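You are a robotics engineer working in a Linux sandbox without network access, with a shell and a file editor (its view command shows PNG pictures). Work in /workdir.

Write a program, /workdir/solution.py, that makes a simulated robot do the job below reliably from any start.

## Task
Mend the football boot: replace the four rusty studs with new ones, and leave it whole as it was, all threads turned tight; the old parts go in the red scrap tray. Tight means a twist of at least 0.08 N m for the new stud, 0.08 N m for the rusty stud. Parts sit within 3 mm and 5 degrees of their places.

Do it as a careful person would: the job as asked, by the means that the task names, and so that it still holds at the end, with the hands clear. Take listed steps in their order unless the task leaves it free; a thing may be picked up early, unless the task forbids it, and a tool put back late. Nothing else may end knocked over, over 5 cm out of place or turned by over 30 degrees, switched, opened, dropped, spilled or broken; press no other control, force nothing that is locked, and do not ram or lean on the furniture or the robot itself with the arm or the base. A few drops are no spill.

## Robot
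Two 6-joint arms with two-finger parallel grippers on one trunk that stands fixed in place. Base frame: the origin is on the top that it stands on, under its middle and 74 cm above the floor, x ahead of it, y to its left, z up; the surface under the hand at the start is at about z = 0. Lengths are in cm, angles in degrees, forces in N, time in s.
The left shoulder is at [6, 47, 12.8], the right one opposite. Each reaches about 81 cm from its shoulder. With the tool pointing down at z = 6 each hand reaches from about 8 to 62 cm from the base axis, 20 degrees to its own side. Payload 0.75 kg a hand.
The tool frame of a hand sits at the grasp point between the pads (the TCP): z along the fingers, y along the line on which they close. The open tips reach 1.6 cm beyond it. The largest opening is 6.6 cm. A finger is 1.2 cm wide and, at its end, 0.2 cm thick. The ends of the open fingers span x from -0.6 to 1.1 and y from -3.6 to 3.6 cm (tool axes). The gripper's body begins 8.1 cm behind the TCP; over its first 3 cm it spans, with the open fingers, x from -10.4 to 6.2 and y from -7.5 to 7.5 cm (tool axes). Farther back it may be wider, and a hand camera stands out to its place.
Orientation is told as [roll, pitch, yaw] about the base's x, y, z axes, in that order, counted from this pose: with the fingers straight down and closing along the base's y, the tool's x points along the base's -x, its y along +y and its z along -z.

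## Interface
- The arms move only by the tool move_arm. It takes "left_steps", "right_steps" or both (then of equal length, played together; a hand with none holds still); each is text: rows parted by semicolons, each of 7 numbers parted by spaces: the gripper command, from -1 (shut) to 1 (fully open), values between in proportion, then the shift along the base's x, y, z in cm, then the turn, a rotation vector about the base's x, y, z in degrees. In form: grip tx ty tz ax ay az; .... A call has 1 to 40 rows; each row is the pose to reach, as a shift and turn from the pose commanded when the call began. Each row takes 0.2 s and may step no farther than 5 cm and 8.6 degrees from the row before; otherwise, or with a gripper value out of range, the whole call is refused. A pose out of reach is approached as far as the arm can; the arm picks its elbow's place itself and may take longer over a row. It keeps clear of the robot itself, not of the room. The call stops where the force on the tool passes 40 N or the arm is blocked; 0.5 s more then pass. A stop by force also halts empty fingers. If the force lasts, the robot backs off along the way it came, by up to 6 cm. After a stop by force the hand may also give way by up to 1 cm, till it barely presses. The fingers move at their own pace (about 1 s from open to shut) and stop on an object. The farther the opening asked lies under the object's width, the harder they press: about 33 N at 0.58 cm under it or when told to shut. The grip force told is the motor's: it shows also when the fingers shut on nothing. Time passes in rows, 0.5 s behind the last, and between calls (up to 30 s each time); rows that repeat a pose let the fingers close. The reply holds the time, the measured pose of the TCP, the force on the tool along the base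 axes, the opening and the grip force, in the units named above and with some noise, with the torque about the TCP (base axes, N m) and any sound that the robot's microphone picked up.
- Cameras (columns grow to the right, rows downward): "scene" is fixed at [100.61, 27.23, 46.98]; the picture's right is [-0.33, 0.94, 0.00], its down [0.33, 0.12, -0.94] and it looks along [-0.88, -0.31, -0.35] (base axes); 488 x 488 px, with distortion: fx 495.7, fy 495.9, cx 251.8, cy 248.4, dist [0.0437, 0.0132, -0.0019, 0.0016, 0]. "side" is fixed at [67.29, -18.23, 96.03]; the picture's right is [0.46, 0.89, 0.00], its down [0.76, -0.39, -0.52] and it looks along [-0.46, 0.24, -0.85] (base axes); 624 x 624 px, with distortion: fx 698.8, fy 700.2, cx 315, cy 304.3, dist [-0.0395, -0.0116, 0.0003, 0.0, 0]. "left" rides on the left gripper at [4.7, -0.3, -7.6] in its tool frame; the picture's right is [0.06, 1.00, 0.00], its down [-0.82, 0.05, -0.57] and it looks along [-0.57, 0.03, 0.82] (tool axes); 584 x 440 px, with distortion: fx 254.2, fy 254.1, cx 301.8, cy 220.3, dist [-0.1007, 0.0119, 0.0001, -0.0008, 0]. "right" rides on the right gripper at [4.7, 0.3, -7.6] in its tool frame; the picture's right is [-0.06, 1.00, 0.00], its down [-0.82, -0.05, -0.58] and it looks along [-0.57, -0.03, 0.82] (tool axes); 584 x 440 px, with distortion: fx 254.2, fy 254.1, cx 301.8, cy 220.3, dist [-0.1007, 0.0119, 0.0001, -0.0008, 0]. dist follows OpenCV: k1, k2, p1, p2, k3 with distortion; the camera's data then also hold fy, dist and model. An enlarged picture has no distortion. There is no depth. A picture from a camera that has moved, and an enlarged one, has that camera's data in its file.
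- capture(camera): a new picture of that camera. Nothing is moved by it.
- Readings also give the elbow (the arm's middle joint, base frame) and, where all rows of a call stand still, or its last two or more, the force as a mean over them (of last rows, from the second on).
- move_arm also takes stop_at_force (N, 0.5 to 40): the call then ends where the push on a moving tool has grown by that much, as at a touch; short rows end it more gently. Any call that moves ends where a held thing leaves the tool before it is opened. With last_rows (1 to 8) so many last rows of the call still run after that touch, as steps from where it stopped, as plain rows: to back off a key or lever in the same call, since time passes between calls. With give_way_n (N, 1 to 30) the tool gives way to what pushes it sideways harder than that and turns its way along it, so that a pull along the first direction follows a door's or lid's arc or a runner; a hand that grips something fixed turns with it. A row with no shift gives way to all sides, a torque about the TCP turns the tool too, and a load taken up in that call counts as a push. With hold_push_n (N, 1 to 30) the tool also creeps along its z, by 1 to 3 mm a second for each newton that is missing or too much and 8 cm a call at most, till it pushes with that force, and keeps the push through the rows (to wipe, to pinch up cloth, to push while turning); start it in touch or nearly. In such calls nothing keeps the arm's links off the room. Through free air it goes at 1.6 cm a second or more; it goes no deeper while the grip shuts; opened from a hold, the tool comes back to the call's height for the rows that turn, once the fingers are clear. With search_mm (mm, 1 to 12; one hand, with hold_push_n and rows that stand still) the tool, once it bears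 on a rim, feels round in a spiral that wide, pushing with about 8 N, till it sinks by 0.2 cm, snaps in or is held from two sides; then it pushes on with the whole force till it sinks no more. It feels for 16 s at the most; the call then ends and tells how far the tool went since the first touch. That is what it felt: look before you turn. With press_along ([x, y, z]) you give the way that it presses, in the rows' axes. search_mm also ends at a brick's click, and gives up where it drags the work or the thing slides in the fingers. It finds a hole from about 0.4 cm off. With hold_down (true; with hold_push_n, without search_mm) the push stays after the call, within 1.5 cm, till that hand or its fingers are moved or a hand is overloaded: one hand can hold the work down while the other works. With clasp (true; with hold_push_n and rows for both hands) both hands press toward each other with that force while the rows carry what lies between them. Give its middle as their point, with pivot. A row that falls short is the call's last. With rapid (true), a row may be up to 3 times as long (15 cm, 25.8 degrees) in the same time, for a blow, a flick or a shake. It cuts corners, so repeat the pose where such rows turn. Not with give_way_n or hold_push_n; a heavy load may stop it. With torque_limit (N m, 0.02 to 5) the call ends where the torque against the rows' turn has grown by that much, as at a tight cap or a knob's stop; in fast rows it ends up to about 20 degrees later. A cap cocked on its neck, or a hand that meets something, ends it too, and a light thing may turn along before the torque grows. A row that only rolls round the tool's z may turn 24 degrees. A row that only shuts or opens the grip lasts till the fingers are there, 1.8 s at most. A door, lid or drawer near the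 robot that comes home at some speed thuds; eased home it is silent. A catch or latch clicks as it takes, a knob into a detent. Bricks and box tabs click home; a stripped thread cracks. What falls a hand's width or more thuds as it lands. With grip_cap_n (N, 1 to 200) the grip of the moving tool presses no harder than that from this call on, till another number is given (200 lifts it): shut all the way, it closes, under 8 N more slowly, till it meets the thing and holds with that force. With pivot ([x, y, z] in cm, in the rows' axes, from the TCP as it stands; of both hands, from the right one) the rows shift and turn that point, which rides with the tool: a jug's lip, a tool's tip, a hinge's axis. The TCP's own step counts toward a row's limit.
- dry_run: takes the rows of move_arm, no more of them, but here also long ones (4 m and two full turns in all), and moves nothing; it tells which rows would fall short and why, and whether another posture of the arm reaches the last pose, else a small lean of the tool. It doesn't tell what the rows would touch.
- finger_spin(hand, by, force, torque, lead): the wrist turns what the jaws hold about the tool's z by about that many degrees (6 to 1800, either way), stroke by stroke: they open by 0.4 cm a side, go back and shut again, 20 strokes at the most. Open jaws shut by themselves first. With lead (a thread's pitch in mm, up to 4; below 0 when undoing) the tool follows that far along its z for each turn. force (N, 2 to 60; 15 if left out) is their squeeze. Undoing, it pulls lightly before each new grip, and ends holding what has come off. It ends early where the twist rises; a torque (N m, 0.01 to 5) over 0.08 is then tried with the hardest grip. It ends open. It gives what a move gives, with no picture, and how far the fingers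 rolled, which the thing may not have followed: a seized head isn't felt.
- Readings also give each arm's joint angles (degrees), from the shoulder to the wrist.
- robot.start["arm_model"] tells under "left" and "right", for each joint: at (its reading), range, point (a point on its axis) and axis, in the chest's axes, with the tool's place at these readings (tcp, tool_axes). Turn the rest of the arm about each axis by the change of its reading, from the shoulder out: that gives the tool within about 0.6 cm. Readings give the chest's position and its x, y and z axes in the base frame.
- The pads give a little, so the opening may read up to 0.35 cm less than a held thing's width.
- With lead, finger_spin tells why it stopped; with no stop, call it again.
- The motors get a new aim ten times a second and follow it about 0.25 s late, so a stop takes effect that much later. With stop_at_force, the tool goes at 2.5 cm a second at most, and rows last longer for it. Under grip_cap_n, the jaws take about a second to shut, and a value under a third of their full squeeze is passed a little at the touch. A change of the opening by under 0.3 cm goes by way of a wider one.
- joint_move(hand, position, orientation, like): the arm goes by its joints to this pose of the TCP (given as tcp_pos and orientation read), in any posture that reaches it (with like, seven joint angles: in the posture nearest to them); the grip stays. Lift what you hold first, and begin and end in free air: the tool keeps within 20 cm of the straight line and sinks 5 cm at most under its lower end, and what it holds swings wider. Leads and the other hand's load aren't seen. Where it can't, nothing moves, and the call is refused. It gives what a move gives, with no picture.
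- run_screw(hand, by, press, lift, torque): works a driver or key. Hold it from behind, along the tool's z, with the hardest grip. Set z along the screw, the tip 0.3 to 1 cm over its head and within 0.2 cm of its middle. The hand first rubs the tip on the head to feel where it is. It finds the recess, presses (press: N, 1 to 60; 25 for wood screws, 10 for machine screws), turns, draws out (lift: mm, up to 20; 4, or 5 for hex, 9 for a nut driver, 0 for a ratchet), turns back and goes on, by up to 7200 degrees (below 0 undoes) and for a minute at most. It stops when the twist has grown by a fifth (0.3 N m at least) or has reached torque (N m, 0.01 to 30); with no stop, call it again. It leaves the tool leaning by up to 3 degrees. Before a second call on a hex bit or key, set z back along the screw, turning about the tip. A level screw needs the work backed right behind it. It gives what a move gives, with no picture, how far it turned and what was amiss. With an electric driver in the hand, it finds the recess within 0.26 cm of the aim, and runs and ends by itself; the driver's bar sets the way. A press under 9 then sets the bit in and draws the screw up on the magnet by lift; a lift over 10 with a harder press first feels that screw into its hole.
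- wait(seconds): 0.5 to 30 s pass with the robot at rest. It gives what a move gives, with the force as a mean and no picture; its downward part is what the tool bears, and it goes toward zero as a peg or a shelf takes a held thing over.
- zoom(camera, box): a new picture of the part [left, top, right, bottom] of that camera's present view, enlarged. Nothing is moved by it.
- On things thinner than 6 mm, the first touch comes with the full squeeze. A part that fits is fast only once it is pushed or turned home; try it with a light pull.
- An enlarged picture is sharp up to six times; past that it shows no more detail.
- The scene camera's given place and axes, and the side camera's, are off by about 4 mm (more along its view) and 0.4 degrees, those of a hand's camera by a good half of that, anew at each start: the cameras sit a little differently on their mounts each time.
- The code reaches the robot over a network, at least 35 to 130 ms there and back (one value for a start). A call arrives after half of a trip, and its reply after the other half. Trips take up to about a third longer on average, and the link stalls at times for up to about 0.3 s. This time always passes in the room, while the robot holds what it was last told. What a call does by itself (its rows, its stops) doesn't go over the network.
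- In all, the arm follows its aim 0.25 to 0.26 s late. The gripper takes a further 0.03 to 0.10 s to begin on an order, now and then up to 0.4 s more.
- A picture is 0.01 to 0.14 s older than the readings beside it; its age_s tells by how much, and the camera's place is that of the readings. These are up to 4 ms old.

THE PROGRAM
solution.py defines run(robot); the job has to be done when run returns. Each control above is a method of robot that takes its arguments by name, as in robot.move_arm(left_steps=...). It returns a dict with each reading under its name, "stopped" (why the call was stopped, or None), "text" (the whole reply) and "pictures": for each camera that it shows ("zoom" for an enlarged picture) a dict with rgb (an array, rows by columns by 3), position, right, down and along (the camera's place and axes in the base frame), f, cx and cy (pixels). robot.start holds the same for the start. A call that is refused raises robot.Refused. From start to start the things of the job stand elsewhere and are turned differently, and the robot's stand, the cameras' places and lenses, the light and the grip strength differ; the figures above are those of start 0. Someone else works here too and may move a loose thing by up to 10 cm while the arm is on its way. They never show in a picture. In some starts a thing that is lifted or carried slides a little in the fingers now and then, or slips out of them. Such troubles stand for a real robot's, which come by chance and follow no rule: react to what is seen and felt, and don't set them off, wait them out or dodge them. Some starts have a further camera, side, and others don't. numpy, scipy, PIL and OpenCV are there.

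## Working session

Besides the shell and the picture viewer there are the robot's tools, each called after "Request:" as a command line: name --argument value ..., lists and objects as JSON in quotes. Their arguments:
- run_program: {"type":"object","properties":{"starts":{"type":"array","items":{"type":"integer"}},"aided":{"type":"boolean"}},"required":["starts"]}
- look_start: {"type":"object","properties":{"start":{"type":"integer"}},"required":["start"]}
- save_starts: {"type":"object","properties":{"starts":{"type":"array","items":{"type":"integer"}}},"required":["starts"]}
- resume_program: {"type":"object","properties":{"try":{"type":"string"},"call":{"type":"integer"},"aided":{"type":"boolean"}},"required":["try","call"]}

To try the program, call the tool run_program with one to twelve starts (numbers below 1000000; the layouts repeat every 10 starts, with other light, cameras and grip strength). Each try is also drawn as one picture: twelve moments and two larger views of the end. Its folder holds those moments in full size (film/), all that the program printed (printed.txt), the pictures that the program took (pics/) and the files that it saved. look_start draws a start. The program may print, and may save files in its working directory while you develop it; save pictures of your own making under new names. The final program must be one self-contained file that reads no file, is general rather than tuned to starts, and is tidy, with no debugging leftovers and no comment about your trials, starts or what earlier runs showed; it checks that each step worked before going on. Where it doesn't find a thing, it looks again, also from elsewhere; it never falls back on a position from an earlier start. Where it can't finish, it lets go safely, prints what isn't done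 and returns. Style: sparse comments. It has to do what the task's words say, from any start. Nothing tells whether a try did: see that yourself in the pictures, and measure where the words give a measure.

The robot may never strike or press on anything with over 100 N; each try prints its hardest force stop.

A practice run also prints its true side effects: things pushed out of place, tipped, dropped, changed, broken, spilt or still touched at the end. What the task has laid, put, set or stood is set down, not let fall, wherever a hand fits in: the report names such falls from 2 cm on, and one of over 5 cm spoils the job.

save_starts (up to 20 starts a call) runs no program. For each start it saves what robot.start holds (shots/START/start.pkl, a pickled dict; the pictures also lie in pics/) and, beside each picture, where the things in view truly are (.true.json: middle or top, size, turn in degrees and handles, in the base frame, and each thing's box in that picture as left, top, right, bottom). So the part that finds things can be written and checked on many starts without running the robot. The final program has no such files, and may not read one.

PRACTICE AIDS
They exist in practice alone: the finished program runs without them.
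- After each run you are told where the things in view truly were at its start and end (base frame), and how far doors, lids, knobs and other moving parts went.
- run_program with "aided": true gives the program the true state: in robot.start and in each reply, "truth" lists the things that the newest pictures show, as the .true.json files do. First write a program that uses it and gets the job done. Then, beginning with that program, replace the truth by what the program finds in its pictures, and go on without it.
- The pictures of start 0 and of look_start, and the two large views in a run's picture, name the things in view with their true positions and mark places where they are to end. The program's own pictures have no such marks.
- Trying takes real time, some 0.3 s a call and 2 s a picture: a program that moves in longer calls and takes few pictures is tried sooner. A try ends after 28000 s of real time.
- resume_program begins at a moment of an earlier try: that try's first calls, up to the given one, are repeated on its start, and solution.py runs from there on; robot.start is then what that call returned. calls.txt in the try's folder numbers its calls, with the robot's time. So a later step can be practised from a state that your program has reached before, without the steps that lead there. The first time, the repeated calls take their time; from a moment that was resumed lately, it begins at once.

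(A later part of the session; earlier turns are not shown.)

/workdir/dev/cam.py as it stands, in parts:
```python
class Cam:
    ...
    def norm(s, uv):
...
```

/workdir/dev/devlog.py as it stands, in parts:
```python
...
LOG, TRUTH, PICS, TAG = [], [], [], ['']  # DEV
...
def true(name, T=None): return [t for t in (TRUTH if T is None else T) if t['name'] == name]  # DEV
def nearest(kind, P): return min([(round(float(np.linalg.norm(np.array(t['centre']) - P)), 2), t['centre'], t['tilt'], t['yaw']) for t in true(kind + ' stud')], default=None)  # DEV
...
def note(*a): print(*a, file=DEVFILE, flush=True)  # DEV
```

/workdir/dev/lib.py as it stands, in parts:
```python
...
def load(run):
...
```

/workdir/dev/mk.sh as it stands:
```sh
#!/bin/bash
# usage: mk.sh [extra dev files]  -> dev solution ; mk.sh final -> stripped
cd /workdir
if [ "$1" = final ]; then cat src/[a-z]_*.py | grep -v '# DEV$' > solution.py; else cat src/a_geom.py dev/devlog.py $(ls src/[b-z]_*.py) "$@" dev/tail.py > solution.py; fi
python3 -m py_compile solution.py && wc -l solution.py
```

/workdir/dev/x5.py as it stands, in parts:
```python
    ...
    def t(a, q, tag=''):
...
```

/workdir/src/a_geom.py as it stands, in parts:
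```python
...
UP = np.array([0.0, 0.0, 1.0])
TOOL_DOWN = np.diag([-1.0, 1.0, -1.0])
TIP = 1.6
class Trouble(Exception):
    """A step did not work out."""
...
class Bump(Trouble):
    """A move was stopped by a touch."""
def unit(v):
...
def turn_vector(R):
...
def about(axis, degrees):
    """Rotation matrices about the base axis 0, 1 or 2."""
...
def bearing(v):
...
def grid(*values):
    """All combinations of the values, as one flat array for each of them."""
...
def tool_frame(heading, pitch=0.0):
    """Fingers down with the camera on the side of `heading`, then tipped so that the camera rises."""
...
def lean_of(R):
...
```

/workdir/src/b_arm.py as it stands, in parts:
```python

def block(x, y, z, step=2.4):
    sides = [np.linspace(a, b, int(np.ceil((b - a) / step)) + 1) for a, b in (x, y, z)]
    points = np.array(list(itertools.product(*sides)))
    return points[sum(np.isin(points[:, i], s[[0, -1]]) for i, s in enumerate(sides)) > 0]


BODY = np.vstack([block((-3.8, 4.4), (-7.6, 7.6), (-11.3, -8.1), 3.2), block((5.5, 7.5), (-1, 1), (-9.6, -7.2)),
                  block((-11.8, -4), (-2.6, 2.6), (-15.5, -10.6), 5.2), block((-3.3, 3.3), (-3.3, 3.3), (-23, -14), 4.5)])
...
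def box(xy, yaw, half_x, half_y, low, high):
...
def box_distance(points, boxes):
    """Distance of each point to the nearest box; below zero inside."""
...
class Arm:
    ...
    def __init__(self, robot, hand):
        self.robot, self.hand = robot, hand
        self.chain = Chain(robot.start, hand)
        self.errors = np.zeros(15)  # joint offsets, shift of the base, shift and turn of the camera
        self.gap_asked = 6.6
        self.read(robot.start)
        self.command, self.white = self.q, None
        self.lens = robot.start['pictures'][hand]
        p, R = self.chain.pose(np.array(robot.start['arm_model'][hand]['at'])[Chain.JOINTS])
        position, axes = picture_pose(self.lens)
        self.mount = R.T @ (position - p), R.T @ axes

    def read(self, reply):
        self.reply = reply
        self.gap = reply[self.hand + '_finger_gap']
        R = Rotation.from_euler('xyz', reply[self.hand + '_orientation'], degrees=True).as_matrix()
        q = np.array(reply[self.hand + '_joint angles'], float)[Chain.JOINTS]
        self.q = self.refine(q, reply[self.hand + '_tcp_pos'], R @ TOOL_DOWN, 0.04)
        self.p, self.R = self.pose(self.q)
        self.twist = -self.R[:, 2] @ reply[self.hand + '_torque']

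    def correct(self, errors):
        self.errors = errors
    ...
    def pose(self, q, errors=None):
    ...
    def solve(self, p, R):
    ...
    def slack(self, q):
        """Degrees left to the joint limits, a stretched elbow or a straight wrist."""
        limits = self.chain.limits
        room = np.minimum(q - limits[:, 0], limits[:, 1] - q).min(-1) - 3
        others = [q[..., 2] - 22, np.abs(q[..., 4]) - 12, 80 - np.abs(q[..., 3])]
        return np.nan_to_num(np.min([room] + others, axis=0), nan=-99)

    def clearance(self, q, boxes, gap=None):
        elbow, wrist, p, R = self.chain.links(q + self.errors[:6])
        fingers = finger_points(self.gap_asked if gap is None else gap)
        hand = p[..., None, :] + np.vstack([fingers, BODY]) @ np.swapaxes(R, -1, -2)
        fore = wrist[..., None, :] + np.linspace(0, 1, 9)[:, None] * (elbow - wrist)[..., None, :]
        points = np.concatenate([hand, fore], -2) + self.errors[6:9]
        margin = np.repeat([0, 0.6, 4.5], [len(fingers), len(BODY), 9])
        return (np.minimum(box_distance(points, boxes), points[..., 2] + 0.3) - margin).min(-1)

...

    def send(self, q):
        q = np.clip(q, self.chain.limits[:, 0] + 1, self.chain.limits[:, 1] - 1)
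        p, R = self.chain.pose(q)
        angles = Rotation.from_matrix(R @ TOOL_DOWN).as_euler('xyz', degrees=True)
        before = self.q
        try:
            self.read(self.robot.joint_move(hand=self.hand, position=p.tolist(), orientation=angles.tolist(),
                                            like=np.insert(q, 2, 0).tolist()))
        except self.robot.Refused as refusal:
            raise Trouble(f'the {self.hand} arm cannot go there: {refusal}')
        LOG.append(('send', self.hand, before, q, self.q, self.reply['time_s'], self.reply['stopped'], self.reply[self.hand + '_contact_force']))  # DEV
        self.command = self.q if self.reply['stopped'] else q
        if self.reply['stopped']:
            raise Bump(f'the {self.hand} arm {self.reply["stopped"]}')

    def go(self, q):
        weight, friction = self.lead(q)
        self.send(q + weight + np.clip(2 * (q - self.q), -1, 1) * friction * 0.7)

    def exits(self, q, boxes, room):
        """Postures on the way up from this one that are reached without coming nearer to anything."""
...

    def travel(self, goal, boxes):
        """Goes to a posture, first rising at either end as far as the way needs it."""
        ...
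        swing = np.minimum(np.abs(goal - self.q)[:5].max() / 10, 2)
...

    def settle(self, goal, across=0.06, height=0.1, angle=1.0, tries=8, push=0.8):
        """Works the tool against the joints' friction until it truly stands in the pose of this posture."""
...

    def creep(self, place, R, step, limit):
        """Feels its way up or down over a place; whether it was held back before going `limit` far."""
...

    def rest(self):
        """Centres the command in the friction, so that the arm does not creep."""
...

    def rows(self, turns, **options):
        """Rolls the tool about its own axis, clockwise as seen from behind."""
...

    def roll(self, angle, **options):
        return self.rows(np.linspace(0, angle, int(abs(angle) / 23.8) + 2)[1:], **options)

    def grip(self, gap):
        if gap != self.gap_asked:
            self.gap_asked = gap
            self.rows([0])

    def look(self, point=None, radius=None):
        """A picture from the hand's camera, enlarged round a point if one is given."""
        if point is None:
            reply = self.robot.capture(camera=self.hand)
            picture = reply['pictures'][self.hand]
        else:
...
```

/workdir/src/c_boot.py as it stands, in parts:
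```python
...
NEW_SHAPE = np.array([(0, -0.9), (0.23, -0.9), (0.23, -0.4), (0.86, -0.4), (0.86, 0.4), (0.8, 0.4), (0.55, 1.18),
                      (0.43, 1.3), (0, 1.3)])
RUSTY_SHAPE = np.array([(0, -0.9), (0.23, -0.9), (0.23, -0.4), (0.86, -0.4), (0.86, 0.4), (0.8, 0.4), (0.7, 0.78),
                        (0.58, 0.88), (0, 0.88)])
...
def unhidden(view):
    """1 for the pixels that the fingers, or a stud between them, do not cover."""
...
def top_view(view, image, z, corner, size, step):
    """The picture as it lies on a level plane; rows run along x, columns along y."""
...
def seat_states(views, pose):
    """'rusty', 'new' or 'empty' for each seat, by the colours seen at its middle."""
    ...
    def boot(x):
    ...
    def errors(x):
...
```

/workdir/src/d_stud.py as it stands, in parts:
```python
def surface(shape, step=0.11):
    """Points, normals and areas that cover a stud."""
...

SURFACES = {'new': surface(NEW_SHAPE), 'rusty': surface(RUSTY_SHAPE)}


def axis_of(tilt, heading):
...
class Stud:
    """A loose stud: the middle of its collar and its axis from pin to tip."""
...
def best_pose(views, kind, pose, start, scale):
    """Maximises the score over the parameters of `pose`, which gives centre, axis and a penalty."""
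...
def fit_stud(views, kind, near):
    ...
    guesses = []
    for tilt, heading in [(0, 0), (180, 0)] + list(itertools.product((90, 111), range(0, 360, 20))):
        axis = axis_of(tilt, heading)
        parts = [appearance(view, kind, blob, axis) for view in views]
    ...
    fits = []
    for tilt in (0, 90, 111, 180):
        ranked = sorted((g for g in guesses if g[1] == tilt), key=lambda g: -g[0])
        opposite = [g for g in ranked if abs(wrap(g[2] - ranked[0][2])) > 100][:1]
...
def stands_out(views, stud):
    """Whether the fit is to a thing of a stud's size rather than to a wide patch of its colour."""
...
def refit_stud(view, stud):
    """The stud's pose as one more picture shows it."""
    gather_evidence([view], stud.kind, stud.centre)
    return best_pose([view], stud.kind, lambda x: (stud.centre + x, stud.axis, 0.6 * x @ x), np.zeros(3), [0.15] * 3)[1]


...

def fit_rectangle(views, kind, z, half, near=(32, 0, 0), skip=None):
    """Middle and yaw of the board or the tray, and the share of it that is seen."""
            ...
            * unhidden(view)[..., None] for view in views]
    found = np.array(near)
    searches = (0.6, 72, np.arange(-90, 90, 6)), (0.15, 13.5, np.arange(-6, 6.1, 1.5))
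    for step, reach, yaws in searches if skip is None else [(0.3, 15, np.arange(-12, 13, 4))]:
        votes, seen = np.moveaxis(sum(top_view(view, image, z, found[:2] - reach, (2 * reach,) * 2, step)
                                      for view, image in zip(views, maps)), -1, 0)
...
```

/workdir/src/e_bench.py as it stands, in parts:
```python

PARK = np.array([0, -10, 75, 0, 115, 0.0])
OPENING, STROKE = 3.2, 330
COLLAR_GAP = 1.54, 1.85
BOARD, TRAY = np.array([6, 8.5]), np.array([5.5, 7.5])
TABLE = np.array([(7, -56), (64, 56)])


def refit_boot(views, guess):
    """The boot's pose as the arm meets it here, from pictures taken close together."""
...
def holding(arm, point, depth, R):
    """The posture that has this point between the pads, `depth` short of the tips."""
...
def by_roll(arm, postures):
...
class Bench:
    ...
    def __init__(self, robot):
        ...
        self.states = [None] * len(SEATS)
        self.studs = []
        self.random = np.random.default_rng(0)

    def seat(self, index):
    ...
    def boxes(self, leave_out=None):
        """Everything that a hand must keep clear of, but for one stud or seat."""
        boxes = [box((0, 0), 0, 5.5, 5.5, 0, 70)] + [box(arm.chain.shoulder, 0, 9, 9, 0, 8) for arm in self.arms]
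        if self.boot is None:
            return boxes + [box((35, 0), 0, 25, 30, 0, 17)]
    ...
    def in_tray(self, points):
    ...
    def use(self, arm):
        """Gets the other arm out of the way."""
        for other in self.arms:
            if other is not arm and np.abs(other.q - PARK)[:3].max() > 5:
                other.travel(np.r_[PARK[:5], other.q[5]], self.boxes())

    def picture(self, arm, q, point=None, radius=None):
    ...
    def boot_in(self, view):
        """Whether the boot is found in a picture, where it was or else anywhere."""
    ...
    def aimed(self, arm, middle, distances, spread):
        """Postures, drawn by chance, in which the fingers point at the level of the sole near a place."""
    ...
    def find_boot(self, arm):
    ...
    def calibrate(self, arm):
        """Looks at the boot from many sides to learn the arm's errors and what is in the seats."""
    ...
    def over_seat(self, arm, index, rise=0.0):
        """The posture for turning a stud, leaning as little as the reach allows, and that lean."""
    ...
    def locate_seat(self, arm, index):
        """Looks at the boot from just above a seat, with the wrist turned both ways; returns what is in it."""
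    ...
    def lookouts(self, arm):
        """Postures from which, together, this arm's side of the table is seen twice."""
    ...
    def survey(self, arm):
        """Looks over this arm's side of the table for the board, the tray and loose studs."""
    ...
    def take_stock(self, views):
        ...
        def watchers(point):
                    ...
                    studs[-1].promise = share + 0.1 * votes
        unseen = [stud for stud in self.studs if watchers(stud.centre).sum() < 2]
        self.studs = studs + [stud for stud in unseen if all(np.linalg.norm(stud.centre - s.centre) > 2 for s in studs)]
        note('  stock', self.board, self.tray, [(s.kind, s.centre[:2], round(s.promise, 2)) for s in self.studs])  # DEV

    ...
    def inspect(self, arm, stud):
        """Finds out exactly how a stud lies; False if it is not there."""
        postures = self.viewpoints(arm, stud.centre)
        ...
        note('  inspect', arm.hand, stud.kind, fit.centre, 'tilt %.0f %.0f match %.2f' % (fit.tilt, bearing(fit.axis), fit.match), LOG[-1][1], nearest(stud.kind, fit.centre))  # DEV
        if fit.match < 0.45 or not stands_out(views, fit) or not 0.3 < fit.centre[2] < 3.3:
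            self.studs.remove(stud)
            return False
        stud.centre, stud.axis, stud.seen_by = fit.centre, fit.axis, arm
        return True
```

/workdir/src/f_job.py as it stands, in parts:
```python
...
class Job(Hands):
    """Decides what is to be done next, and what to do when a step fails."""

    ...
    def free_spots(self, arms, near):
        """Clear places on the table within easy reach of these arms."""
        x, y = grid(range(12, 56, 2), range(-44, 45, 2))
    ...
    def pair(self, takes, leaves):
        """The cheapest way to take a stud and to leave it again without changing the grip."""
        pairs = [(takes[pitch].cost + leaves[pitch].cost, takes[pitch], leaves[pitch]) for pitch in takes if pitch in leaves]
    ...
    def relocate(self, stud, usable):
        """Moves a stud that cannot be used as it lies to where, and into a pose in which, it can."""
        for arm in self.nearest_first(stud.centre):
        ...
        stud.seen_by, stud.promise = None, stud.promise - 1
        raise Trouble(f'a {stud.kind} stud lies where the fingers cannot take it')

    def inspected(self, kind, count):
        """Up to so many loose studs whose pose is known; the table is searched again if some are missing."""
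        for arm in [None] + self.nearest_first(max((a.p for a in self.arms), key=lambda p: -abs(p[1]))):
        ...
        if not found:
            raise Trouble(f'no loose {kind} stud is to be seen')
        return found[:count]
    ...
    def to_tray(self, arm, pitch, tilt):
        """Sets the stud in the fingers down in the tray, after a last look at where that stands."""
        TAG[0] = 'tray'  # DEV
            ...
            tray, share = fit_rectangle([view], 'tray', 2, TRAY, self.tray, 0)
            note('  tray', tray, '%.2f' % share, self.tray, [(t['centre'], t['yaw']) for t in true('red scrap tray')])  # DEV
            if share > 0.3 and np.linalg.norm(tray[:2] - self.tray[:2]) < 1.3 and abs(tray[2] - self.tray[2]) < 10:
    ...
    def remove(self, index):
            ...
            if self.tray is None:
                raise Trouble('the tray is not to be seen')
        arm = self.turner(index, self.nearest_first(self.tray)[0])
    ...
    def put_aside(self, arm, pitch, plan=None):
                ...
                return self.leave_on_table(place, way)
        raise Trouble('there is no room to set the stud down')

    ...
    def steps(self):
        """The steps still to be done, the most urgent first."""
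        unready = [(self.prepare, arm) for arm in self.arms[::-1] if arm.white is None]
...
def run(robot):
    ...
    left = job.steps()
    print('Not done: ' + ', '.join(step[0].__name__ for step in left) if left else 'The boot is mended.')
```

View /workdir/v/m.png

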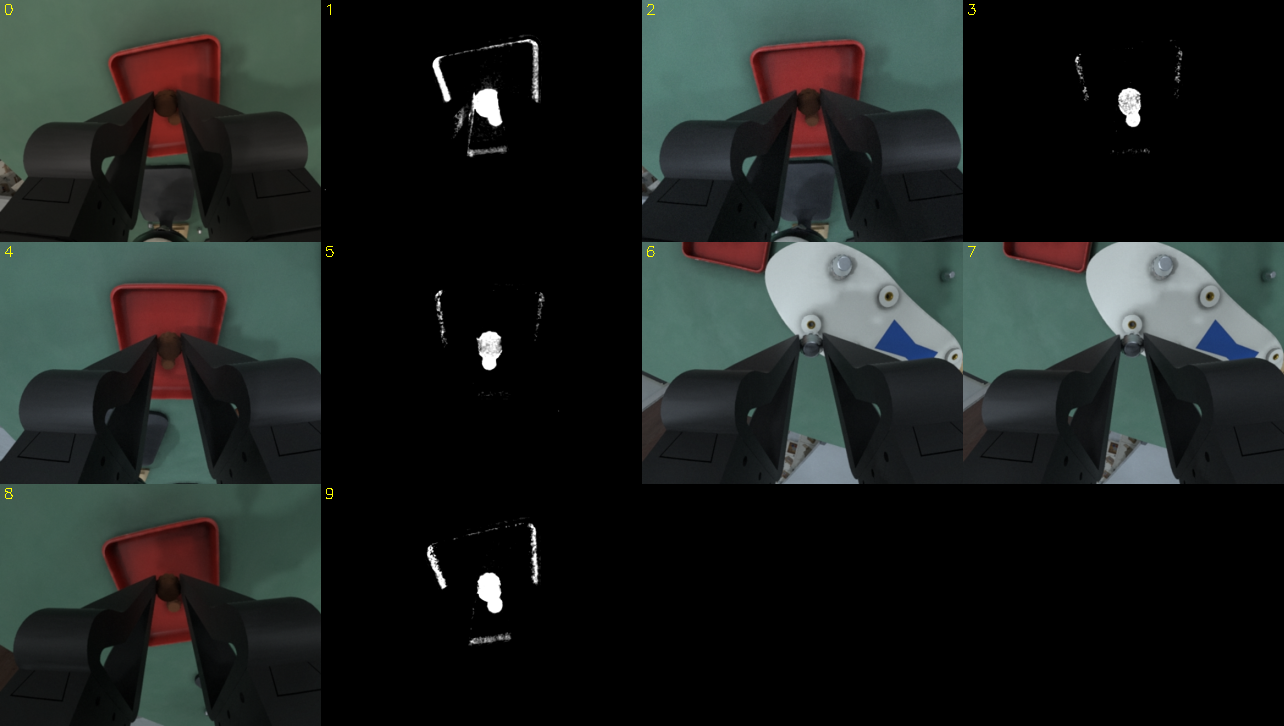

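```bash
cd /workdir; python3 - <<'E'
s=open('src/b_arm.py').read()
def rep(a,b):
    global s
    assert s.count(a)==1,(s.count(a),a); s=s.replace(a,b)
rep("""

def block(""","""

PARK = np.array([12, -10, 75, 0, 115.0])


def block(""")
rep("""        self.command, self.white = self.q, None
""","""        self.command, self.white, self.load = self.q, None, None
""")
rep("""        self.twist = -self.R[:, 2] @ reply[self.hand + '_torque']
""","""        self.twist = -self.R[:, 2] @ reply[self.hand + '_torque']
        self.support = reply[self.hand + '_contact_force'][2]
""")
rep("np.abs(q[..., 4]) - 12,","q[..., 4] - 12,")
rep("""        points = np.concatenate([hand, fore], -2) + self.errors[6:9]
        margin = np.repeat([0, 0.6, 4.5], [len(fingers), len(BODY), 9])
""","""        back = elbow - self.chain.UPPER[0] * self.chain.axes @ about(2, q[..., 0] * self.chain.sign[0])[..., 0].T
""" if False else """        back = elbow - self.chain.UPPER[0] * unit((wrist - self.chain.shoulder) * [1, 1, 0])
        points = np.concatenate([hand, fore, back[..., None, :]], -2) + self.errors[6:9]
        margin = np.repeat([0, 0.6, 4.5, 1], [len(fingers), len(BODY), 9, 1])
""")
a=s.index("    def send(self, q):"); b=s.index("    def go(self, q):")
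s=s[:a]+'''    def jump(self, q):
        p, R = self.chain.pose(q)
        angles = Rotation.from_matrix(R @ TOOL_DOWN).as_euler('xyz', degrees=True)
        before = self.q  # DEV
        self.read(self.robot.joint_move(hand=self.hand, position=p.tolist(), orientation=angles.tolist(),
                                        like=np.insert(q, 2, 0).tolist()))
        LOG.append(('send', self.hand, before, q, self.q, self.reply['time_s'], self.reply['stopped'], self.reply[self.hand + '_contact_force']))  # DEV
        self.command = self.q if self.reply['stopped'] else q

    def rows(self, rows, goal, **options):
        text = '; '.join(' '.join(f'{x:.4f}' for x in (self.gap_asked / 3.3 - 1, *row)) for row in rows)
        try:
            self.read(self.robot.move_arm(**{self.hand + '_steps': text}, **options))
        except self.robot.Refused as refusal:
            raise Trouble(f'the {self.hand} arm refuses: {refusal}')
        LOG.append(('rows', self.hand, goal, self.gap_asked, self.q, self.reply['time_s'], self.reply['stopped'], self.gap, self.twist))  # DEV
        self.command = self.q if self.reply['stopped'] else goal
        return self.reply['stopped']

    def follow(self, q):
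        """Plays the straight way through the joints as rows, for the robot plans no way that tips a load."""
        count = int(np.abs(q - self.command) @ [2, 2, 1.7, 1, 1, 1] / 8.5) + 1
        for part in np.array_split(np.linspace(self.command, q, count + 1)[1:], count // 20 + 1):
            (p0, R0), (p, R) = self.chain.pose(self.command), self.chain.pose(part)
            if self.rows(np.hstack([p - p0, turn_vector(R @ R0.T)]), part[-1]):
                return

    def send(self, q):
        q = np.clip(q, self.chain.limits[:, 0] + 1, self.chain.limits[:, 1] - 1)
        try:
            self.jump(q)
        except self.robot.Refused:
            note('       refused', self.hand, self.q.round(0), q.round(0), self.gap)  # DEV
            self.follow(q)
            note('       followed', (self.q - q).round(1))  # DEV
        if self.reply['stopped']:
            note('       BUMP', self.reply['time_s'], self.q, self.p, self.reply['stopped'][:90])  # DEV
            raise Bump(f'the {self.hand} arm {self.reply["stopped"]}')

'''+s[b:]
a=s.index("    def travel(self, goal, boxes):"); b=s.index("    def settle(self")
s=s[:a]+'''    def way(self, start, goal, boxes):
        """Postures that lead to the goal, rising at either end as far as that needs it; None if there are none."""
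        ends = np.minimum(self.clearance(np.array([start, goal]), boxes) - 0.25, 2)
        swing = np.minimum(np.abs(goal - start)[:5].max() / 10, 2)

        def clear(a, b):
            part = np.linspace(0, 1, int(np.clip(np.abs(a - b).max() / 2, 8, 60)))
            wanted = np.minimum(ends[0] + 6 * part, ends[1] + 6 * (1 - part)).clip(max=max(swing, ends.min()))
            return (self.clearance(a + np.outer(part, b - a), boxes) >= wanted).all()

        if clear(start, goal):
            return [goal]
        ways = itertools.product(self.exits(start, boxes, ends[0]), self.exits(goal, boxes, ends[1]))
        ways = sorted(ways, key=lambda way: np.abs(np.diff([start, *way, goal], axis=0))[:, :5].max(1).sum())
        return next(([*way, goal] for way in ways[:40] + ways[40::6] if clear(*way)), None)

    def travel(self, goal, boxes):
        way = self.way(self.q, goal, boxes)
        if way is None:
            hub = np.r_[PARK, goal[5]]
            out, back = self.way(self.q, np.r_[PARK, self.q[5]], boxes), self.way(hub, goal, boxes)
            note('       by hub', self.hand, self.q.round(0), goal.round(0), out is None, back is None)  # DEV
            if out is None or back is None:
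                raise Trouble(f'no clear way for the {self.hand} arm')
            way = [*out, hub, *back]
        for before, q in zip([self.q, *way], way):
            if np.any(q != before):
                self.go(q)

'''+s[b:]
a=s.index("    def creep(self"); b=s.index("    def rest(self")
s=s[:a]+'''    def creep(self, step, limit, force):
        """Feels its way up or down; whether it was held back with this force before going `limit` far."""
        start, R, stalls = self.p, self.R, 0
        while abs(self.p[2] - start[2]) < limit:
            z = self.p[2]
            try:
                self.settle(self.solve(np.r_[start[:2], z + step * (1 + 0.6 * stalls)], R), tries=1, push=1.0)
            except Bump:
                return True
            stalls = stalls + 1 if (self.p[2] - z) / step < 0.25 else 0
            if stalls > 4 or (stalls and -self.support * np.sign(step) > force):
                return True
        return False

'''+s[b:]
a=s.index("    def rows(self, turns"); b=s.index("    def look(self")
s=s[:a]+'''    def roll(self, angle, **options):
        """Turns the tool about its own axis, clockwise as seen from behind; returns why it stopped, if it did."""
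        axis = self.chain.pose(self.command)[1][:, 2]
        turns = np.linspace(0, angle, int(abs(angle) / 23.8) + 2)[1:]
        goal = self.command + np.r_[np.zeros(5), angle * self.chain.sign[5]]
        return self.rows(np.outer(turns, np.r_[0, 0, 0, axis]), goal, **options)

    def grip(self, gap):
        if gap != self.gap_asked:
            self.gap_asked = gap
            self.roll(0)

'''+s[b:]
open('src/b_arm.py','w').write(s)

s=open('src/d_stud.py').read()
rep("""    for tilt, heading in [(0, 0), (180, 0)] + list(itertools.product((90, 111), range(0, 360, 20))):
""","""    for tilt, heading in [(t, h) for t in RESTING_TILTS[kind] for h in range(0, 360 if t % 180 else 1, 20)]:
""")
rep("    for tilt in (0, 90, 111, 180):\n","    for tilt in RESTING_TILTS[kind]:\n")
rep("SURFACES = {'new': surface(NEW_SHAPE), 'rusty': surface(RUSTY_SHAPE)}\n","SURFACES = {'new': surface(NEW_SHAPE), 'rusty': surface(RUSTY_SHAPE)}\nRESTING_TILTS = {'new': (0, 90, 111, 180), 'rusty': (0, 90)}\n")
rep("""    return best_pose([view], stud.kind, lambda x: (stud.centre + x, stud.axis, 0.6 * x @ x), np.zeros(3), [0.15] * 3)[1]
""","""    return best_pose([view], stud.kind, lambda x: (stud.centre + np.r_[x, 0], stud.axis, 0.3 * x @ x),
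                     np.zeros(2), [0.15] * 2)[1]
""")
rep("def fit_rectangle(views, kind, z, half, near=(32, 0, 0), skip=None):","def fit_rectangle(views, kind, z, half, near=None):")
rep("""    found = np.array(near)
    searches = (0.6, 72, np.arange(-90, 90, 6)), (0.15, 13.5, np.arange(-6, 6.1, 1.5))
    for step, reach, yaws in searches if skip is None else [(0.3, 15, np.arange(-12, 13, 4))]:
""","""    wide = [(0.6, 72, np.arange(-90, 90, 6)), (0.15, 13.5, np.arange(-6, 6.1, 1.5))]
    found, searches = (np.array([32, 0, 0]), wide) if near is None else (near, [(0.3, 15, np.arange(-12, 13, 4))])
    for step, reach, yaws in searches:
""")
s+='''

def count_scrap(view, tray):
    """How many rusty studs a picture from above shows in the tray."""
    step, reach = 0.1, 10
    maps = np.dstack([cv2.GaussianBlur(view.rgb.astype(np.float32), (0, 0), 1) / view.arm.white, unhidden(view)])
    r, g, _, free = np.moveaxis(top_view(view, maps, 1.5, tray[:2] - reach, (2 * reach,) * 2, step), -1, 0)
    cells = np.stack(np.meshgrid(*[np.arange(len(r)) * step - reach] * 2, indexing='ij'), -1)
    floor = (np.abs(cells @ about(2, tray[2])[:2, :2]) < TRAY - 0.5).all(-1) & (free > 0.99)
    redness = (r + 0.01) / (g + 0.01)
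    brown = floor & (redness > 1.2) & (redness < 0.5 + 0.55 * np.percentile(redness[floor], 60)) if floor.any() else floor
    brown = cv2.morphologyEx(brown.astype(np.uint8), cv2.MORPH_OPEN, cv2.getStructuringElement(cv2.MORPH_ELLIPSE, (11, 11)))
    areas = cv2.connectedComponentsWithStats(brown)[2][1:, 4] * step ** 2
    LOG.append(('scrap', areas, floor.sum() * step ** 2))  # DEV
    return int(np.maximum(np.round(areas / 3), 1).sum())
'''
s=s.replace("RESTING_TILTS = {","BOARD, TRAY = np.array([6, 8.5]), np.array([5.5, 7.5])\nRESTING_TILTS = {",1)
open('src/d_stud.py','w').write(s)

s=open('src/e_bench.py').read()
rep("PARK = np.array([0, -10, 75, 0, 115, 0.0])\n","")
rep("BOARD, TRAY = np.array([6, 8.5]), np.array([5.5, 7.5])\n","")
rep("""        boxes = [box((0, 0), 0, 5.5, 5.5, 0, 70)] + [box(arm.chain.shoulder, 0, 9, 9, 0, 8) for arm in self.arms]
""","""        boxes = [box((0, 0), 0, 5, 5, 0, 70)] + [box(arm.chain.shoulder, 0, 9, 9, 0, 8) for arm in self.arms]
        boxes += [box((30, side * (HALF_WIDTH + 20)), 0, 60, 20, 0, 99) for side in (-1, 1)]
""")
rep("TABLE = np.array([(7, -56), (64, 56)])\n","HALF_WIDTH = 57.5\nTABLE = np.array([(7, -HALF_WIDTH), (64, HALF_WIDTH)])\n")
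rep("""            if other is not arm and np.abs(other.q - PARK)[:3].max() > 5:
                other.travel(np.r_[PARK[:5], other.q[5]], self.boxes())
""","""            if other is not arm:
                self.park(other)

    def park(self, arm):
        if np.abs(arm.q[:5] - PARK).max() > 5:
            arm.travel(np.r_[PARK, arm.q[5]], self.boxes())
""")
rep("""        unseen = [stud for stud in self.studs if watchers(stud.centre).sum() < 2]
        self.studs = studs + [stud for stud in unseen if all(np.linalg.norm(stud.centre - s.centre) > 2 for s in studs)]
""","""
        def apart(stud, others, distance):
            return all(np.linalg.norm((stud.centre - other.centre)[:2]) > distance for other in others)

        kept = [s for s in self.studs if (s.seen_by and not apart(s, studs, 1))
                or (watchers(s.centre).sum() < 2 and apart(s, studs, 2))]
        self.studs = kept + [stud for stud in studs if apart(stud, kept, 1)]
""")
rep("""        if fit.match < 0.45 or not stands_out(views, fit) or not 0.3 < fit.centre[2] < 3.3:
            self.studs.remove(stud)
            return False
        stud.centre, stud.axis, stud.seen_by = fit.centre, fit.axis, arm
        return True
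""","""        if fit.match < 0.45 or not stands_out(views, fit) or not 0 < fit.centre[2] < 3.3:
            self.studs.remove(stud)
            self.last_missed = stud.centre if stud.promise > 1 else self.last_missed
        else:
            stud.centre, stud.axis, stud.seen_by = np.maximum(fit.centre, [-99, -99, 0.55]), fit.axis, arm
""")
rep('"""Finds out exactly how a stud lies; False if it is not there."""','"""Finds out exactly how a stud lies, or that it is not there."""')
rep("        self.studs = []\n","        self.studs, self.last_missed = [], np.zeros(3)\n")
open('src/e_bench.py','w').write(s)
E
cat > src/f_hands.py <<'E'


DEPTH = 0.35  # how far the tips reach past the middle of a loose stud's collar
START_TWIST = 16
Way = collections.namedtuple('Way', 'cost arm pitch R opening')
Load = collections.namedtuple('Load', 'kind pitch')


class Hands(Bench):
    """Ways of taking, setting down and turning studs."""

    def __init__(self, robot):
        super().__init__(robot)
        self.trim = dict.fromkeys(self.arms, 0.0)
        self.strokes = collections.Counter()

    def ways(self, arm, stud, leave_out=None, twist=0):
        """The best pose of the hand round a stud, for each pitch of the fingers against the stud's axis."""
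        spin, pitch = grid(range(0, 360, 15), range(-135, 136, 5))
        R = about(2, bearing(stud.axis)) @ about(1, stud.tilt) @ tool_frame(spin, pitch)
        good = (lean_of(R) < (72 if twist else 56)) & (np.abs(R[:, 2, 1]) < 0.1)
        R, pitch = R[good], pitch[good]
        postures = np.array([holding(arm, stud.centre, DEPTH, R), holding(arm, stud.centre, DEPTH - 3.5, R),
                             holding(arm, stud.centre, DEPTH, about(2, -twist) @ R)])
        slack = np.where(np.ptp(postures[..., 5], axis=0) < 90, arm.slack(postures).min(0), -1)
        R, pitch, postures, slack = R[slack > 0], pitch[slack > 0], postures[:, slack > 0], slack[slack > 0]
        boxes = [b for b in self.boxes(stud if leave_out is None else leave_out) if box_distance(stud.centre, [b]) < 30]
        effort = (lean_of(R) / 25 + np.abs(postures[0]) @ [0, 0, 0, 1 / 60, 0, 1 / 600] + np.maximum(1 - slack / 8, 0)
                  + np.maximum(-pitch, 0) / 60 + np.maximum(1 - arm.clearance(postures[1], boxes, OPENING) / 3, 0))
        ways = {}
        for opening, extra in ((OPENING, 0), (2.6, 0.7)):
            room = arm.clearance(postures[:3 if twist else 2], boxes, opening).min(0)
            costs = effort + extra + 3 * np.maximum(0.8 - room, 0)
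            for k in np.flatnonzero(room > 0.25):
                if pitch[k] not in ways or costs[k] < ways[pitch[k]].cost:
                    ways[pitch[k]] = Way(costs[k], arm, pitch[k], R[k], opening)
        return ways

    def seat_ways(self, arm, index):
        return self.ways(arm, Stud('new', self.seat(index) + 0.9 * UP), index, START_TWIST)

    def check_hold(self, arm):
        if arm.gap < 0.4:
            raise Trouble('the stud has slipped out of the fingers')

    def check_collar(self, arm):
        self.check_hold(arm)
        if not COLLAR_GAP[0] < arm.gap < COLLAR_GAP[1]:
            raise Trouble('the stud is not held by its collar')

    def pick(self, stud, way):
        arm, R = way.arm, way.R
        self.use(arm)
        arm.grip(way.opening)
        TAG[0] = 'pick'  # DEV
        above = holding(arm, stud.centre, DEPTH - 3.5, R)
        fit = refit_stud(self.picture(arm, above, stud.centre, 2.6), stud)
        note('  pick', arm.hand, stud.kind, 'pitch', way.pitch, 'lean %.0f' % lean_of(R), 'cost %.1f' % way.cost, way.opening, 'shift', fit.centre - stud.centre, 'match %.2f' % fit.match, nearest(stud.kind, fit.centre))  # DEV
        stud.seen_by = None
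        if fit.match < 0.4 or np.linalg.norm(fit.centre - stud.centre) > 0.4:
            raise Trouble('the stud is no longer where it was seen')
        arm.go(holding(arm, fit.centre, DEPTH - 0.4, R))
        arm.settle(holding(arm, fit.centre, DEPTH, R))
        arm.rest()
        arm.grip(0)
        note('     gap', arm.gap, arm.p + (TIP - DEPTH) * arm.R[:, 2] - fit.centre, arm.reply[arm.hand + '_grip_force'])  # DEV
        if not COLLAR_GAP[0] < arm.gap < COLLAR_GAP[1] and (stud.kind == 'new' or arm.gap < 1.1):
            raise Trouble('the fingers missed the collar')
        self.studs.remove(stud)
        arm.load = Load(stud.kind, way.pitch)
        arm.go(above)
        self.check_hold(arm)

    def lower(self, arm, centre, R):
        """Brings the stud in the fingers down onto what is under this place."""
        q = holding(arm, centre + 0.6 * UP, DEPTH, R)
        with contextlib.suppress(Bump):
            arm.go(q + 0.1 * (arm.q - q))
            arm.settle(q)
            arm.creep(-0.24, 2, 8.5)

    def release(self, arm, opening=OPENING):
        """Opens the fingers where they are and draws them back."""
        arm.rest()
        arm.grip(opening)
        arm.load = None
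        for way in (unit(UP - arm.R[:, 2]), UP, unit(UP + unit(arm.chain.shoulder - arm.p))):
            q = arm.solve(arm.p + 3.5 * way, arm.R)
            if arm.slack(q) > -3:
                return arm.go(q)
        arm.go(arm.q - [0, 5, 0, 0, 0, 0])

    def set_down(self, place, way):
        arm = way.arm
        arm.travel(holding(arm, place.centre, DEPTH - 3.5, way.R), self.boxes())
        self.check_hold(arm)
        self.lower(arm, place.centre, way.R)
        note('  set down', arm.hand, place.centre, 'tilt %.0f' % place.tilt, 'lean %.0f' % lean_of(way.R), arm.p + (TIP - DEPTH) * arm.R[:, 2] - place.centre, arm.gap, arm.reply['time_s'])  # DEV
        self.check_hold(arm)
        self.release(arm, way.opening)

    def approach_socket(self, arm, index):
        """Brings the stud over the socket and looks at the boot until it is sure where that is."""
        TAG[0] = 'insert'  # DEV
        for _ in range(5):
            way, before = self.seat_ways(arm, index).get(arm.load.pitch), self.seat(index)
            if way is None:
                raise Trouble('the socket is out of reach')
            view = self.picture(arm, holding(arm, before + 0.9 * UP, DEPTH - 4.5, way.R))
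            self.check_collar(arm)
            if not self.boot_in(view):
                self.find_boot(arm)
                continue
            self.boot = refit_boot([view], view.boot)
            note('  insert', index, arm.hand, 'pitch', way.pitch, 'cost %.1f' % way.cost, 'shift', self.seat(index) - before, self.boot, 'stud off', (lambda t: t and (arm.R.T @ (np.array(t[1]) - np.array(true('football boot')[0]['centre']) + np.r_[self.boot[:2], 7.3 + self.boot[2]] - 0.2 * UP - arm.p) - [0, 0, TIP - DEPTH], t[2]))(true('football boot') and nearest('new', arm.p)))  # DEV
            if np.linalg.norm(self.seat(index) - before) < 0.7:
                return way
        raise Trouble('the socket cannot be placed exactly')

    def insert(self, arm, index):
        """Sets the stud in the fingers into a socket and starts its thread."""
        way = self.approach_socket(arm, index)
        across = unit(way.R[:, 1] * [1, 1, 0])
        along = np.cross(across, UP)
        for a, b in ((0, 0), (0.28, 0), (-0.28, 0), (0, 0.28), (0, -0.28), (0.55, 0), (-0.55, 0)):
            centre = self.seat(index) + 0.9 * UP + a * along + b * across
            self.lower(arm, centre, way.R)
            note('     lowered', a, b, arm.p + (TIP - DEPTH) * arm.R[:, 2] - centre, arm.gap, arm.support)  # DEV
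            self.check_hold(arm)
            if self.thread_takes(arm):
                self.states[index], self.strokes[index] = 'new', 0
                return self.release(arm, way.opening)
            self.check_collar(arm)
        raise Trouble('the stud does not find the socket')

    def thread_takes(self, arm):
        """Twists the stud a little and tries it with a light pull."""
        centre, R = arm.p + (TIP - DEPTH) * arm.R[:, 2], arm.R
        for angle in (START_TWIST / 2, START_TWIST):
            with contextlib.suppress(Bump):
                arm.go(holding(arm, centre, DEPTH, about(2, -angle) @ R))
        return self.resists_pull(arm)

    def resists_pull(self, arm):
        z = arm.p[2]  # DEV
        held_back = arm.creep(0.3, 0.45, 12.5)
        note('     pull', held_back, '%.2f' % (arm.p[2] - z), arm.gap, arm.reply[arm.hand + '_contact_force'], arm.reply['time_s'])  # DEV
        return held_back and arm.gap > 0.4

    def take_hold(self, arm, index, sense, rise):
        """Shuts the fingers on the collar of a stud in its seat, with the wrist wound back for a stroke."""
        for attempt in range(5):
            roll = -sense * arm.chain.sign[5] * STROKE / 2
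            q = np.r_[self.over_seat(arm, index, rise + self.trim[arm])[0][:5], roll]
            arm.grip(OPENING)
            if np.linalg.norm(arm.pose(q)[0] - arm.p) > 0.8:
                arm.travel(np.r_[self.over_seat(arm, index, 2.5)[0][:5], roll], self.boxes(index))
            arm.go(q)
            arm.settle(q)
            arm.rest()
            arm.grip(0)
            note('     hold', index, arm.hand, 'gap', arm.gap, arm.p - arm.pose(q)[0], 'trim %.2f' % self.trim[arm], arm.reply[arm.hand + '_contact_force'], arm.reply['time_s'])  # DEV
            if COLLAR_GAP[0] < arm.gap < COLLAR_GAP[1]:
                return
            if 1 < arm.gap < 2.3:
                self.trim[arm] = np.clip(self.trim[arm] + (0.2 if arm.gap > COLLAR_GAP[1] else -0.2), -0.6, 0.6)
            if attempt % 2 or not 1 < arm.gap < 2.3:
                self.release(arm)
                self.locate_seat(arm, index)
        raise Trouble('the fingers do not find the collar')

    def lift_out(self, arm, index):
        self.states[index], arm.load = 'empty', Load(self.states[index], 0)
        arm.go(np.r_[self.over_seat(arm, index, 3.5)[0][:5], arm.q[5]])
        self.check_hold(arm)

    def unscrew(self, arm, index):
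        """Turns a rusty stud until it comes away in the fingers."""
        for _ in range(9):
            self.take_hold(arm, index, -1, min(0.06 * self.strokes[index], 0.25))
            arm.roll(-STROKE)
            self.strokes[index] += 1
            if self.strokes[index] > 3 and not self.resists_pull(arm):
                self.check_hold(arm)
                return self.lift_out(arm, index)
            arm.rest()
        raise Trouble('the rusty stud does not come free')

    def tighten(self, arm, index):
        """Turns a new stud home until the wrist feels well over the twist asked for."""
        wanted = 0.18
        for _ in range(10):
            self.take_hold(arm, index, 1, max(0.25 - 0.06 * self.strokes[index], 0))
            stopped = arm.roll(STROKE - 35, torque_limit=0.14)
            note('     stroke', self.strokes[index], 'q6 %.0f' % arm.q[5], 'twist %.2f' % arm.twist, arm.gap, stopped and stopped[:70])  # DEV
            if not stopped:
                self.strokes[index] += 1
            elif self.is_tight(arm, wanted):
                return self.release(arm)
            else:
                wanted = max(wanted - 0.02, 0.14)
        if not self.resists_pull(arm):
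            self.lift_out(arm, index)
        raise Trouble('the new stud does not come tight')

    def is_tight(self, arm, wanted):
        """Leans into the turn by small steps until the twist has twice been felt."""
        felt = 0
        for _ in range(8):
            arm.roll(3 if felt else 5)
            note('        twist %.2f' % arm.twist, 'q6 %.0f' % arm.q[5], arm.gap)  # DEV
            felt = felt + 1 if arm.twist > wanted else 0
            if felt == 2:
                return True
        return False
E
rm src/f_job.py; cat > src/g_job.py <<'E'


def pair(takes, leaves):
    """The cheapest way to take a stud and to leave it again without changing the grip."""
    pairs = [(takes[pitch].cost + leaves[pitch].cost, takes[pitch], leaves[pitch]) for pitch in takes if pitch in leaves]
    return cheapest(pairs)


def cheapest(pairs):
    return min(pairs, key=lambda item: item[0], default=(99, None, None))


class Job(Hands):
    """Decides what is to be done next, and what to do when a step fails."""

    def __init__(self, robot):
        super().__init__(robot)
        self.loose_seats, self.surveyed, self.worn = set(), set(), set()
        self.scrapped, self.reviewed = 0, False
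        self.failures = collections.Counter()

    def nearest_first(self, point):
        return sorted(self.arms, key=lambda arm: np.linalg.norm(point[:2] - arm.chain.shoulder[:2]))

    def turner(self, index, preferred=None):
        arms = self.nearest_first(self.seat(index))
        return min(arms, key=lambda arm: self.over_seat(arm, index)[1] - 3 * (arm is preferred))

    def free_spots(self, arms, near):
        """Clear places on the table within easy reach of these arms."""
        x, y = grid(range(12, 56, 2), range(-44, 45, 2))
        points, boxes = np.c_[x, y, np.full(len(x), 0.9)], self.boxes()
        room = np.minimum(box_distance(points, boxes) + 4, box_distance(points + 10 * UP, boxes))
        reach = np.array([np.linalg.norm((points - arm.chain.shoulder)[:, :2], axis=1) for arm in arms])
        worth = np.minimum(room, 14) - 0.5 * np.maximum(np.abs(reach - 40) - 6, 0).max(0)
        worth = np.where((room > 7) & ~self.in_tray(points), worth - 0.05 * np.linalg.norm(points - near, axis=1), -99)
        for _ in range(4):
            spot = points[worth.argmax()]
            worth[np.linalg.norm(points - spot, axis=1) < 6] = -99
            yield spot

    def waysides(self, kind, groups, near):
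        """Poses in which a stud could be left within reach of a group of arms, the handiest first."""
        spots = [spot for arms in groups for spot in self.free_spots(arms, near)]
        yield from (Stud(kind, spot) for spot in spots)
        yield from (Stud(kind, spot, axis_of(90, heading)) for spot in spots[::2] for heading in range(0, 360, 30))

    def leave_on_table(self, place, way):
        self.set_down(place, way)
        self.studs.append(place)

    def put_aside(self, arm, plan=None):
        """Sets the stud in the fingers down on the table, where `plan` can take it up if that is given."""
        for place in self.waysides(arm.load.kind, [self.arms if plan else [arm]], arm.p):
            way = self.ways(arm, place).get(arm.load.pitch)
            if way and (plan is None or plan(place)[1]):
                return self.leave_on_table(place, way)
        raise Trouble('there is no room to set the stud down')

    def take(self, stud, plan):
        """Picks a stud up as `plan` wants it and returns the arm, or else does what brings that nearer."""
        _, way, _ = plan(stud)
        if way is None:
            self.relocate(stud, plan)
        elif stud.seen_by is not way.arm:
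            self.inspect(way.arm, stud)
        else:
            self.pick(stud, way)
            return way.arm

    def relocate(self, stud, plan):
        """Moves a stud that cannot be used as it lies to where, and into a pose in which, it can."""
        for arm in self.nearest_first(stud.centre):
            takes = self.ways(arm, stud)
            for place in self.waysides(stud.kind, [[arm], self.arms], stud.centre) if takes else ():
                _, take, leave = pair(takes, self.ways(arm, place, stud))
                if take and plan(place)[1]:
                    if stud.seen_by is not arm:
                        return self.inspect(arm, stud)
                    self.pick(stud, take)
                    return self.leave_on_table(place, leave)
        stud.seen_by, stud.promise = None, stud.promise - 1
        raise Trouble(f'a {stud.kind} stud lies where the fingers cannot take it')

    def inspected(self, kind, count):
        """Up to so many loose studs whose pose is known; the table is searched again if some are missing."""
        found = self.inspect_known(kind, count)
        for arm in self.nearest_first(self.last_missed):
            if len(found) < count:
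                self.survey(arm)
                found = self.inspect_known(kind, count)
        if not found:
            raise Trouble(f'no loose {kind} stud is to be seen')
        return found

    def inspect_known(self, kind, count):
        found = []
        for stud in sorted((s for s in self.studs if s.kind == kind), key=lambda s: -s.promise - 9 * bool(s.seen_by)):
            for arm in self.nearest_first(stud.centre if kind == 'new' else 0.8 * stud.centre[:2] + 0.2 * self.tray[:2]):
                if len(found) < count and stud in self.studs and not stud.seen_by:
                    with contextlib.suppress(OutOfReach):
                        self.inspect(arm, stud)
            found += [stud] if stud.seen_by else []
        return found[:count]

    def tray_place(self, axis=UP):
        along = about(2, self.tray[2]) @ [0, (-1.4, 1.4, -4.2, 4.2)[self.scrapped % 4], 0]
        return Stud('rusty', np.r_[self.tray[:2], 1.3] + along, axis)

    def tray_ways(self, arm):
        ways = {}
        for axis in [UP] + [axis_of(90, self.tray[2] + heading) for heading in range(0, 360, 90)]:
            for pitch, way in self.ways(arm, self.tray_place(axis)).items():
                ways[pitch] = min(way, ways.get(pitch, way), key=lambda w: w.cost)
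        return ways

    def scrap_plan(self, stud):
        return cheapest([pair(self.ways(arm, stud), self.tray_ways(arm)) for arm in self.arms])

    def tray_in(self, view):
        """Whether a picture shows the tray where it was."""
        tray, share = fit_rectangle([view], 'tray', 2, TRAY, self.tray)
        note('  tray', tray, '%.2f' % share, self.tray, [(t['centre'], t['yaw']) for t in true('red scrap tray')])  # DEV
        return share > 0.3 and np.linalg.norm(tray[:2] - self.tray[:2]) < 1.3 and abs(tray[2] - self.tray[2]) < 10

    def to_tray(self, arm):
        """Sets the stud in the fingers down in the tray, after a last look at where that stands."""
        TAG[0] = 'tray'  # DEV
        for _ in range(3):
            way, place = self.tray_ways(arm).get(arm.load.pitch), self.tray_place()
            if way is None:
                return self.put_aside(arm, self.scrap_plan)
            view = self.picture(arm, holding(arm, place.centre, DEPTH - 6, way.R))
            self.check_hold(arm)
            if self.tray_in(view):
                self.set_down(place, way)
                self.scrapped += 1
                return
            self.take_stock([self.picture(arm, q) for q in self.lookouts(arm)])
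        raise Trouble('the tray is not where it was seen')

    def count_tray(self):
        arm = self.nearest_first(self.tray)[0]
        self.use(arm)
        arm.grip(OPENING)
        TAG[0] = 'count'  # DEV
        for _ in range(3):
            views = [self.picture(arm, q) for q in self.tray_lookouts(arm)]
            if views and self.tray_in(views[0]):
                self.scrapped = max(count_scrap(view, self.tray) for view in views)
                note('  count', self.scrapped, LOG[-2:])  # DEV
                return
            self.survey(arm)
        raise Trouble('the tray is not where it was seen')

    def tray_lookouts(self, arm):
        """Two postures in which the camera looks straight down into the tray, with the fingers off to its side."""
        R = tool_frame(self.tray[2] + np.arange(0, 360, 30))
        postures = arm.solve(np.r_[self.tray[:2], 21] - R @ (arm.mount[0] - [0.5, 0, 0]), R)
        postures = postures[arm.slack(postures) > 0]
        postures = postures[arm.clearance(postures, self.boxes()) > 2]
        return by_roll(arm, sorted(postures, key=lambda q: -q[5])[::max(len(postures) // 2, 1)][:2])

    def learn(self, arm):
        """Calibrate an arm."""
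        self.calibrate(arm)

    def look_round(self, arm):
        """Look over the table."""
        self.survey(arm)
        self.surveyed.add(arm)

    def find_tray(self):
        """Find the scrap tray."""
        for arm in self.arms:
            self.survey(arm)
        if self.tray is None:
            raise Trouble('the tray is not to be seen')

    def remove(self, index):
        """Unscrew a rusty stud."""
        self.worn.add(index)
        arm = self.turner(index, self.nearest_first(self.tray)[0])
        arm.grip(OPENING)
        if self.locate_seat(arm, index) == 'empty':
            self.states[index] = 'empty'
        else:
            self.unscrew(arm, index)
            self.to_tray(arm)

    def unscrapped(self):
        return sum(self.states[index] != 'rusty' for index in self.worn) - self.scrapped

    def scrap(self):
        """Bring a rusty stud to the tray."""
        if not any(stud.kind == 'rusty' for stud in self.studs):
            self.count_tray()
        if self.unscrapped() > 0:
            arm = self.take(self.inspected('rusty', 1)[0], self.scrap_plan)
            if arm:
                self.to_tray(arm)

    def fit(self):
        """Set a new stud into an empty socket."""
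        empty = [index for index, state in enumerate(self.states) if state == 'empty']
        studs = self.inspected('new', len(empty))
        seats = [{arm: self.seat_ways(arm, index) for arm in self.arms} for index in empty]

        def plans(stud):
            takes = {arm: self.ways(arm, stud) for arm in self.arms}
            return [cheapest([pair(takes[arm], seat[arm]) for arm in self.arms]) for seat in seats]

        costs = np.array([[plan[0] for plan in plans(stud)] for stud in studs])
        note('  costs', str(costs.round(1).tolist()))  # DEV
        shares = zip(*linear_sum_assignment(costs))
        row, column = max(shares, key=lambda cell: (studs[cell[0]].promise > 0, -costs[cell]))
        arm = self.take(studs[row], lambda stud: plans(stud)[column])
        if arm:
            self.insert(arm, empty[column])
            self.loose_seats.add(empty[column])

    def finish(self, index):
        """Turn a new stud tight."""
        arm = self.turner(index)
        arm.grip(OPENING)
        if self.locate_seat(arm, index) == 'empty':
            self.states[index] = 'empty'
        else:
            self.tighten(arm, index)
        self.loose_seats.remove(index)

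    def review(self):
        """Check the boot and the tray."""
        self.count_tray()
        arm = self.nearest_first(self.tray)[0]
        TAG[0] = 'review'  # DEV
        views = [self.picture(arm, q) for q in by_roll(arm, self.aimed(arm, self.boot, (9, 16), 3)[:4])]
        seen = seat_states([view for view in views if self.boot_in(view)], self.boot)
        note('  review', seen)  # DEV
        for index, state in enumerate(seen):
            if state != 'new':
                self.states[index] = self.locate_seat(self.turner(index), index) or self.states[index]
        self.reviewed = not self.steps_at_hand()

    def steps_at_hand(self):
        steps = [(self.scrap,)] * (self.unscrapped() > 0)
        steps += [(self.remove, index) for index, state in enumerate(self.states) if state == 'rusty']
        steps += [(self.finish, index) for index in self.loose_seats if self.states[index] == 'new']
        return steps + [(self.fit,)] * ('empty' in self.states)

    def steps(self):
        """The steps still to be done, the most urgent first."""
        for arm in self.arms[::-1]:
            if arm.load:
                return [(self.empty_hand, arm)]
            if arm.white is None:
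                return [(self.learn, arm)]
            if arm not in self.surveyed:
                return [(self.look_round, arm)]
        if self.tray is None:
            return [(self.find_tray,)]
        return self.steps_at_hand() or [(self.review,)] * (not self.reviewed)

    def empty_hand(self, arm):
        """Set down the stud in the fingers."""
        self.check_hold(arm)
        self.put_aside(arm)

    def free_fingers(self):
        """Opens fingers that a failed step has left shut on nothing, or on a stud that needs no holding."""
        for arm in self.arms:
            if arm.load and arm.gap < 0.4:
                self.last_missed, arm.load = arm.p, None
            if arm.gap_asked == 0 and not arm.load:
                self.release(arm)

    def work(self):
        for _ in range(90):
            step = next((step for step in self.steps() if self.failures[step] < 7), None)
            if step is None:
                break
            note('STEP', step[0].__name__, [getattr(a, 'hand', a) for a in step[1:]], max(a.reply['time_s'] for a in self.arms))  # DEV
            try:
                step[0](*step[1:])
            except Trouble as trouble:
                print(f'{step[0].__doc__} Not yet: {trouble}.')
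                note('TROUBLE', trouble)  # DEV
                self.failures[step] += 1
                with contextlib.suppress(Trouble):
                    self.free_fingers()

    def leave(self):
        for arm in self.arms:
            with contextlib.suppress(Trouble):
                if arm.gap_asked == 0:
                    if arm.load:
                        arm.creep(-0.8, 45, 8.5)
                    self.release(arm)
                self.park(arm)


def run(robot):
    job = Job(robot)
    job.work()
    job.leave()
    undone = job.steps() + job.steps_at_hand()
    print('Not done: ' + ' '.join({step[0].__doc__: 0 for step in undone}) if undone else 'The boot is mended.')
E
dev/mk.sh
```

```text
1616 solution.py
```

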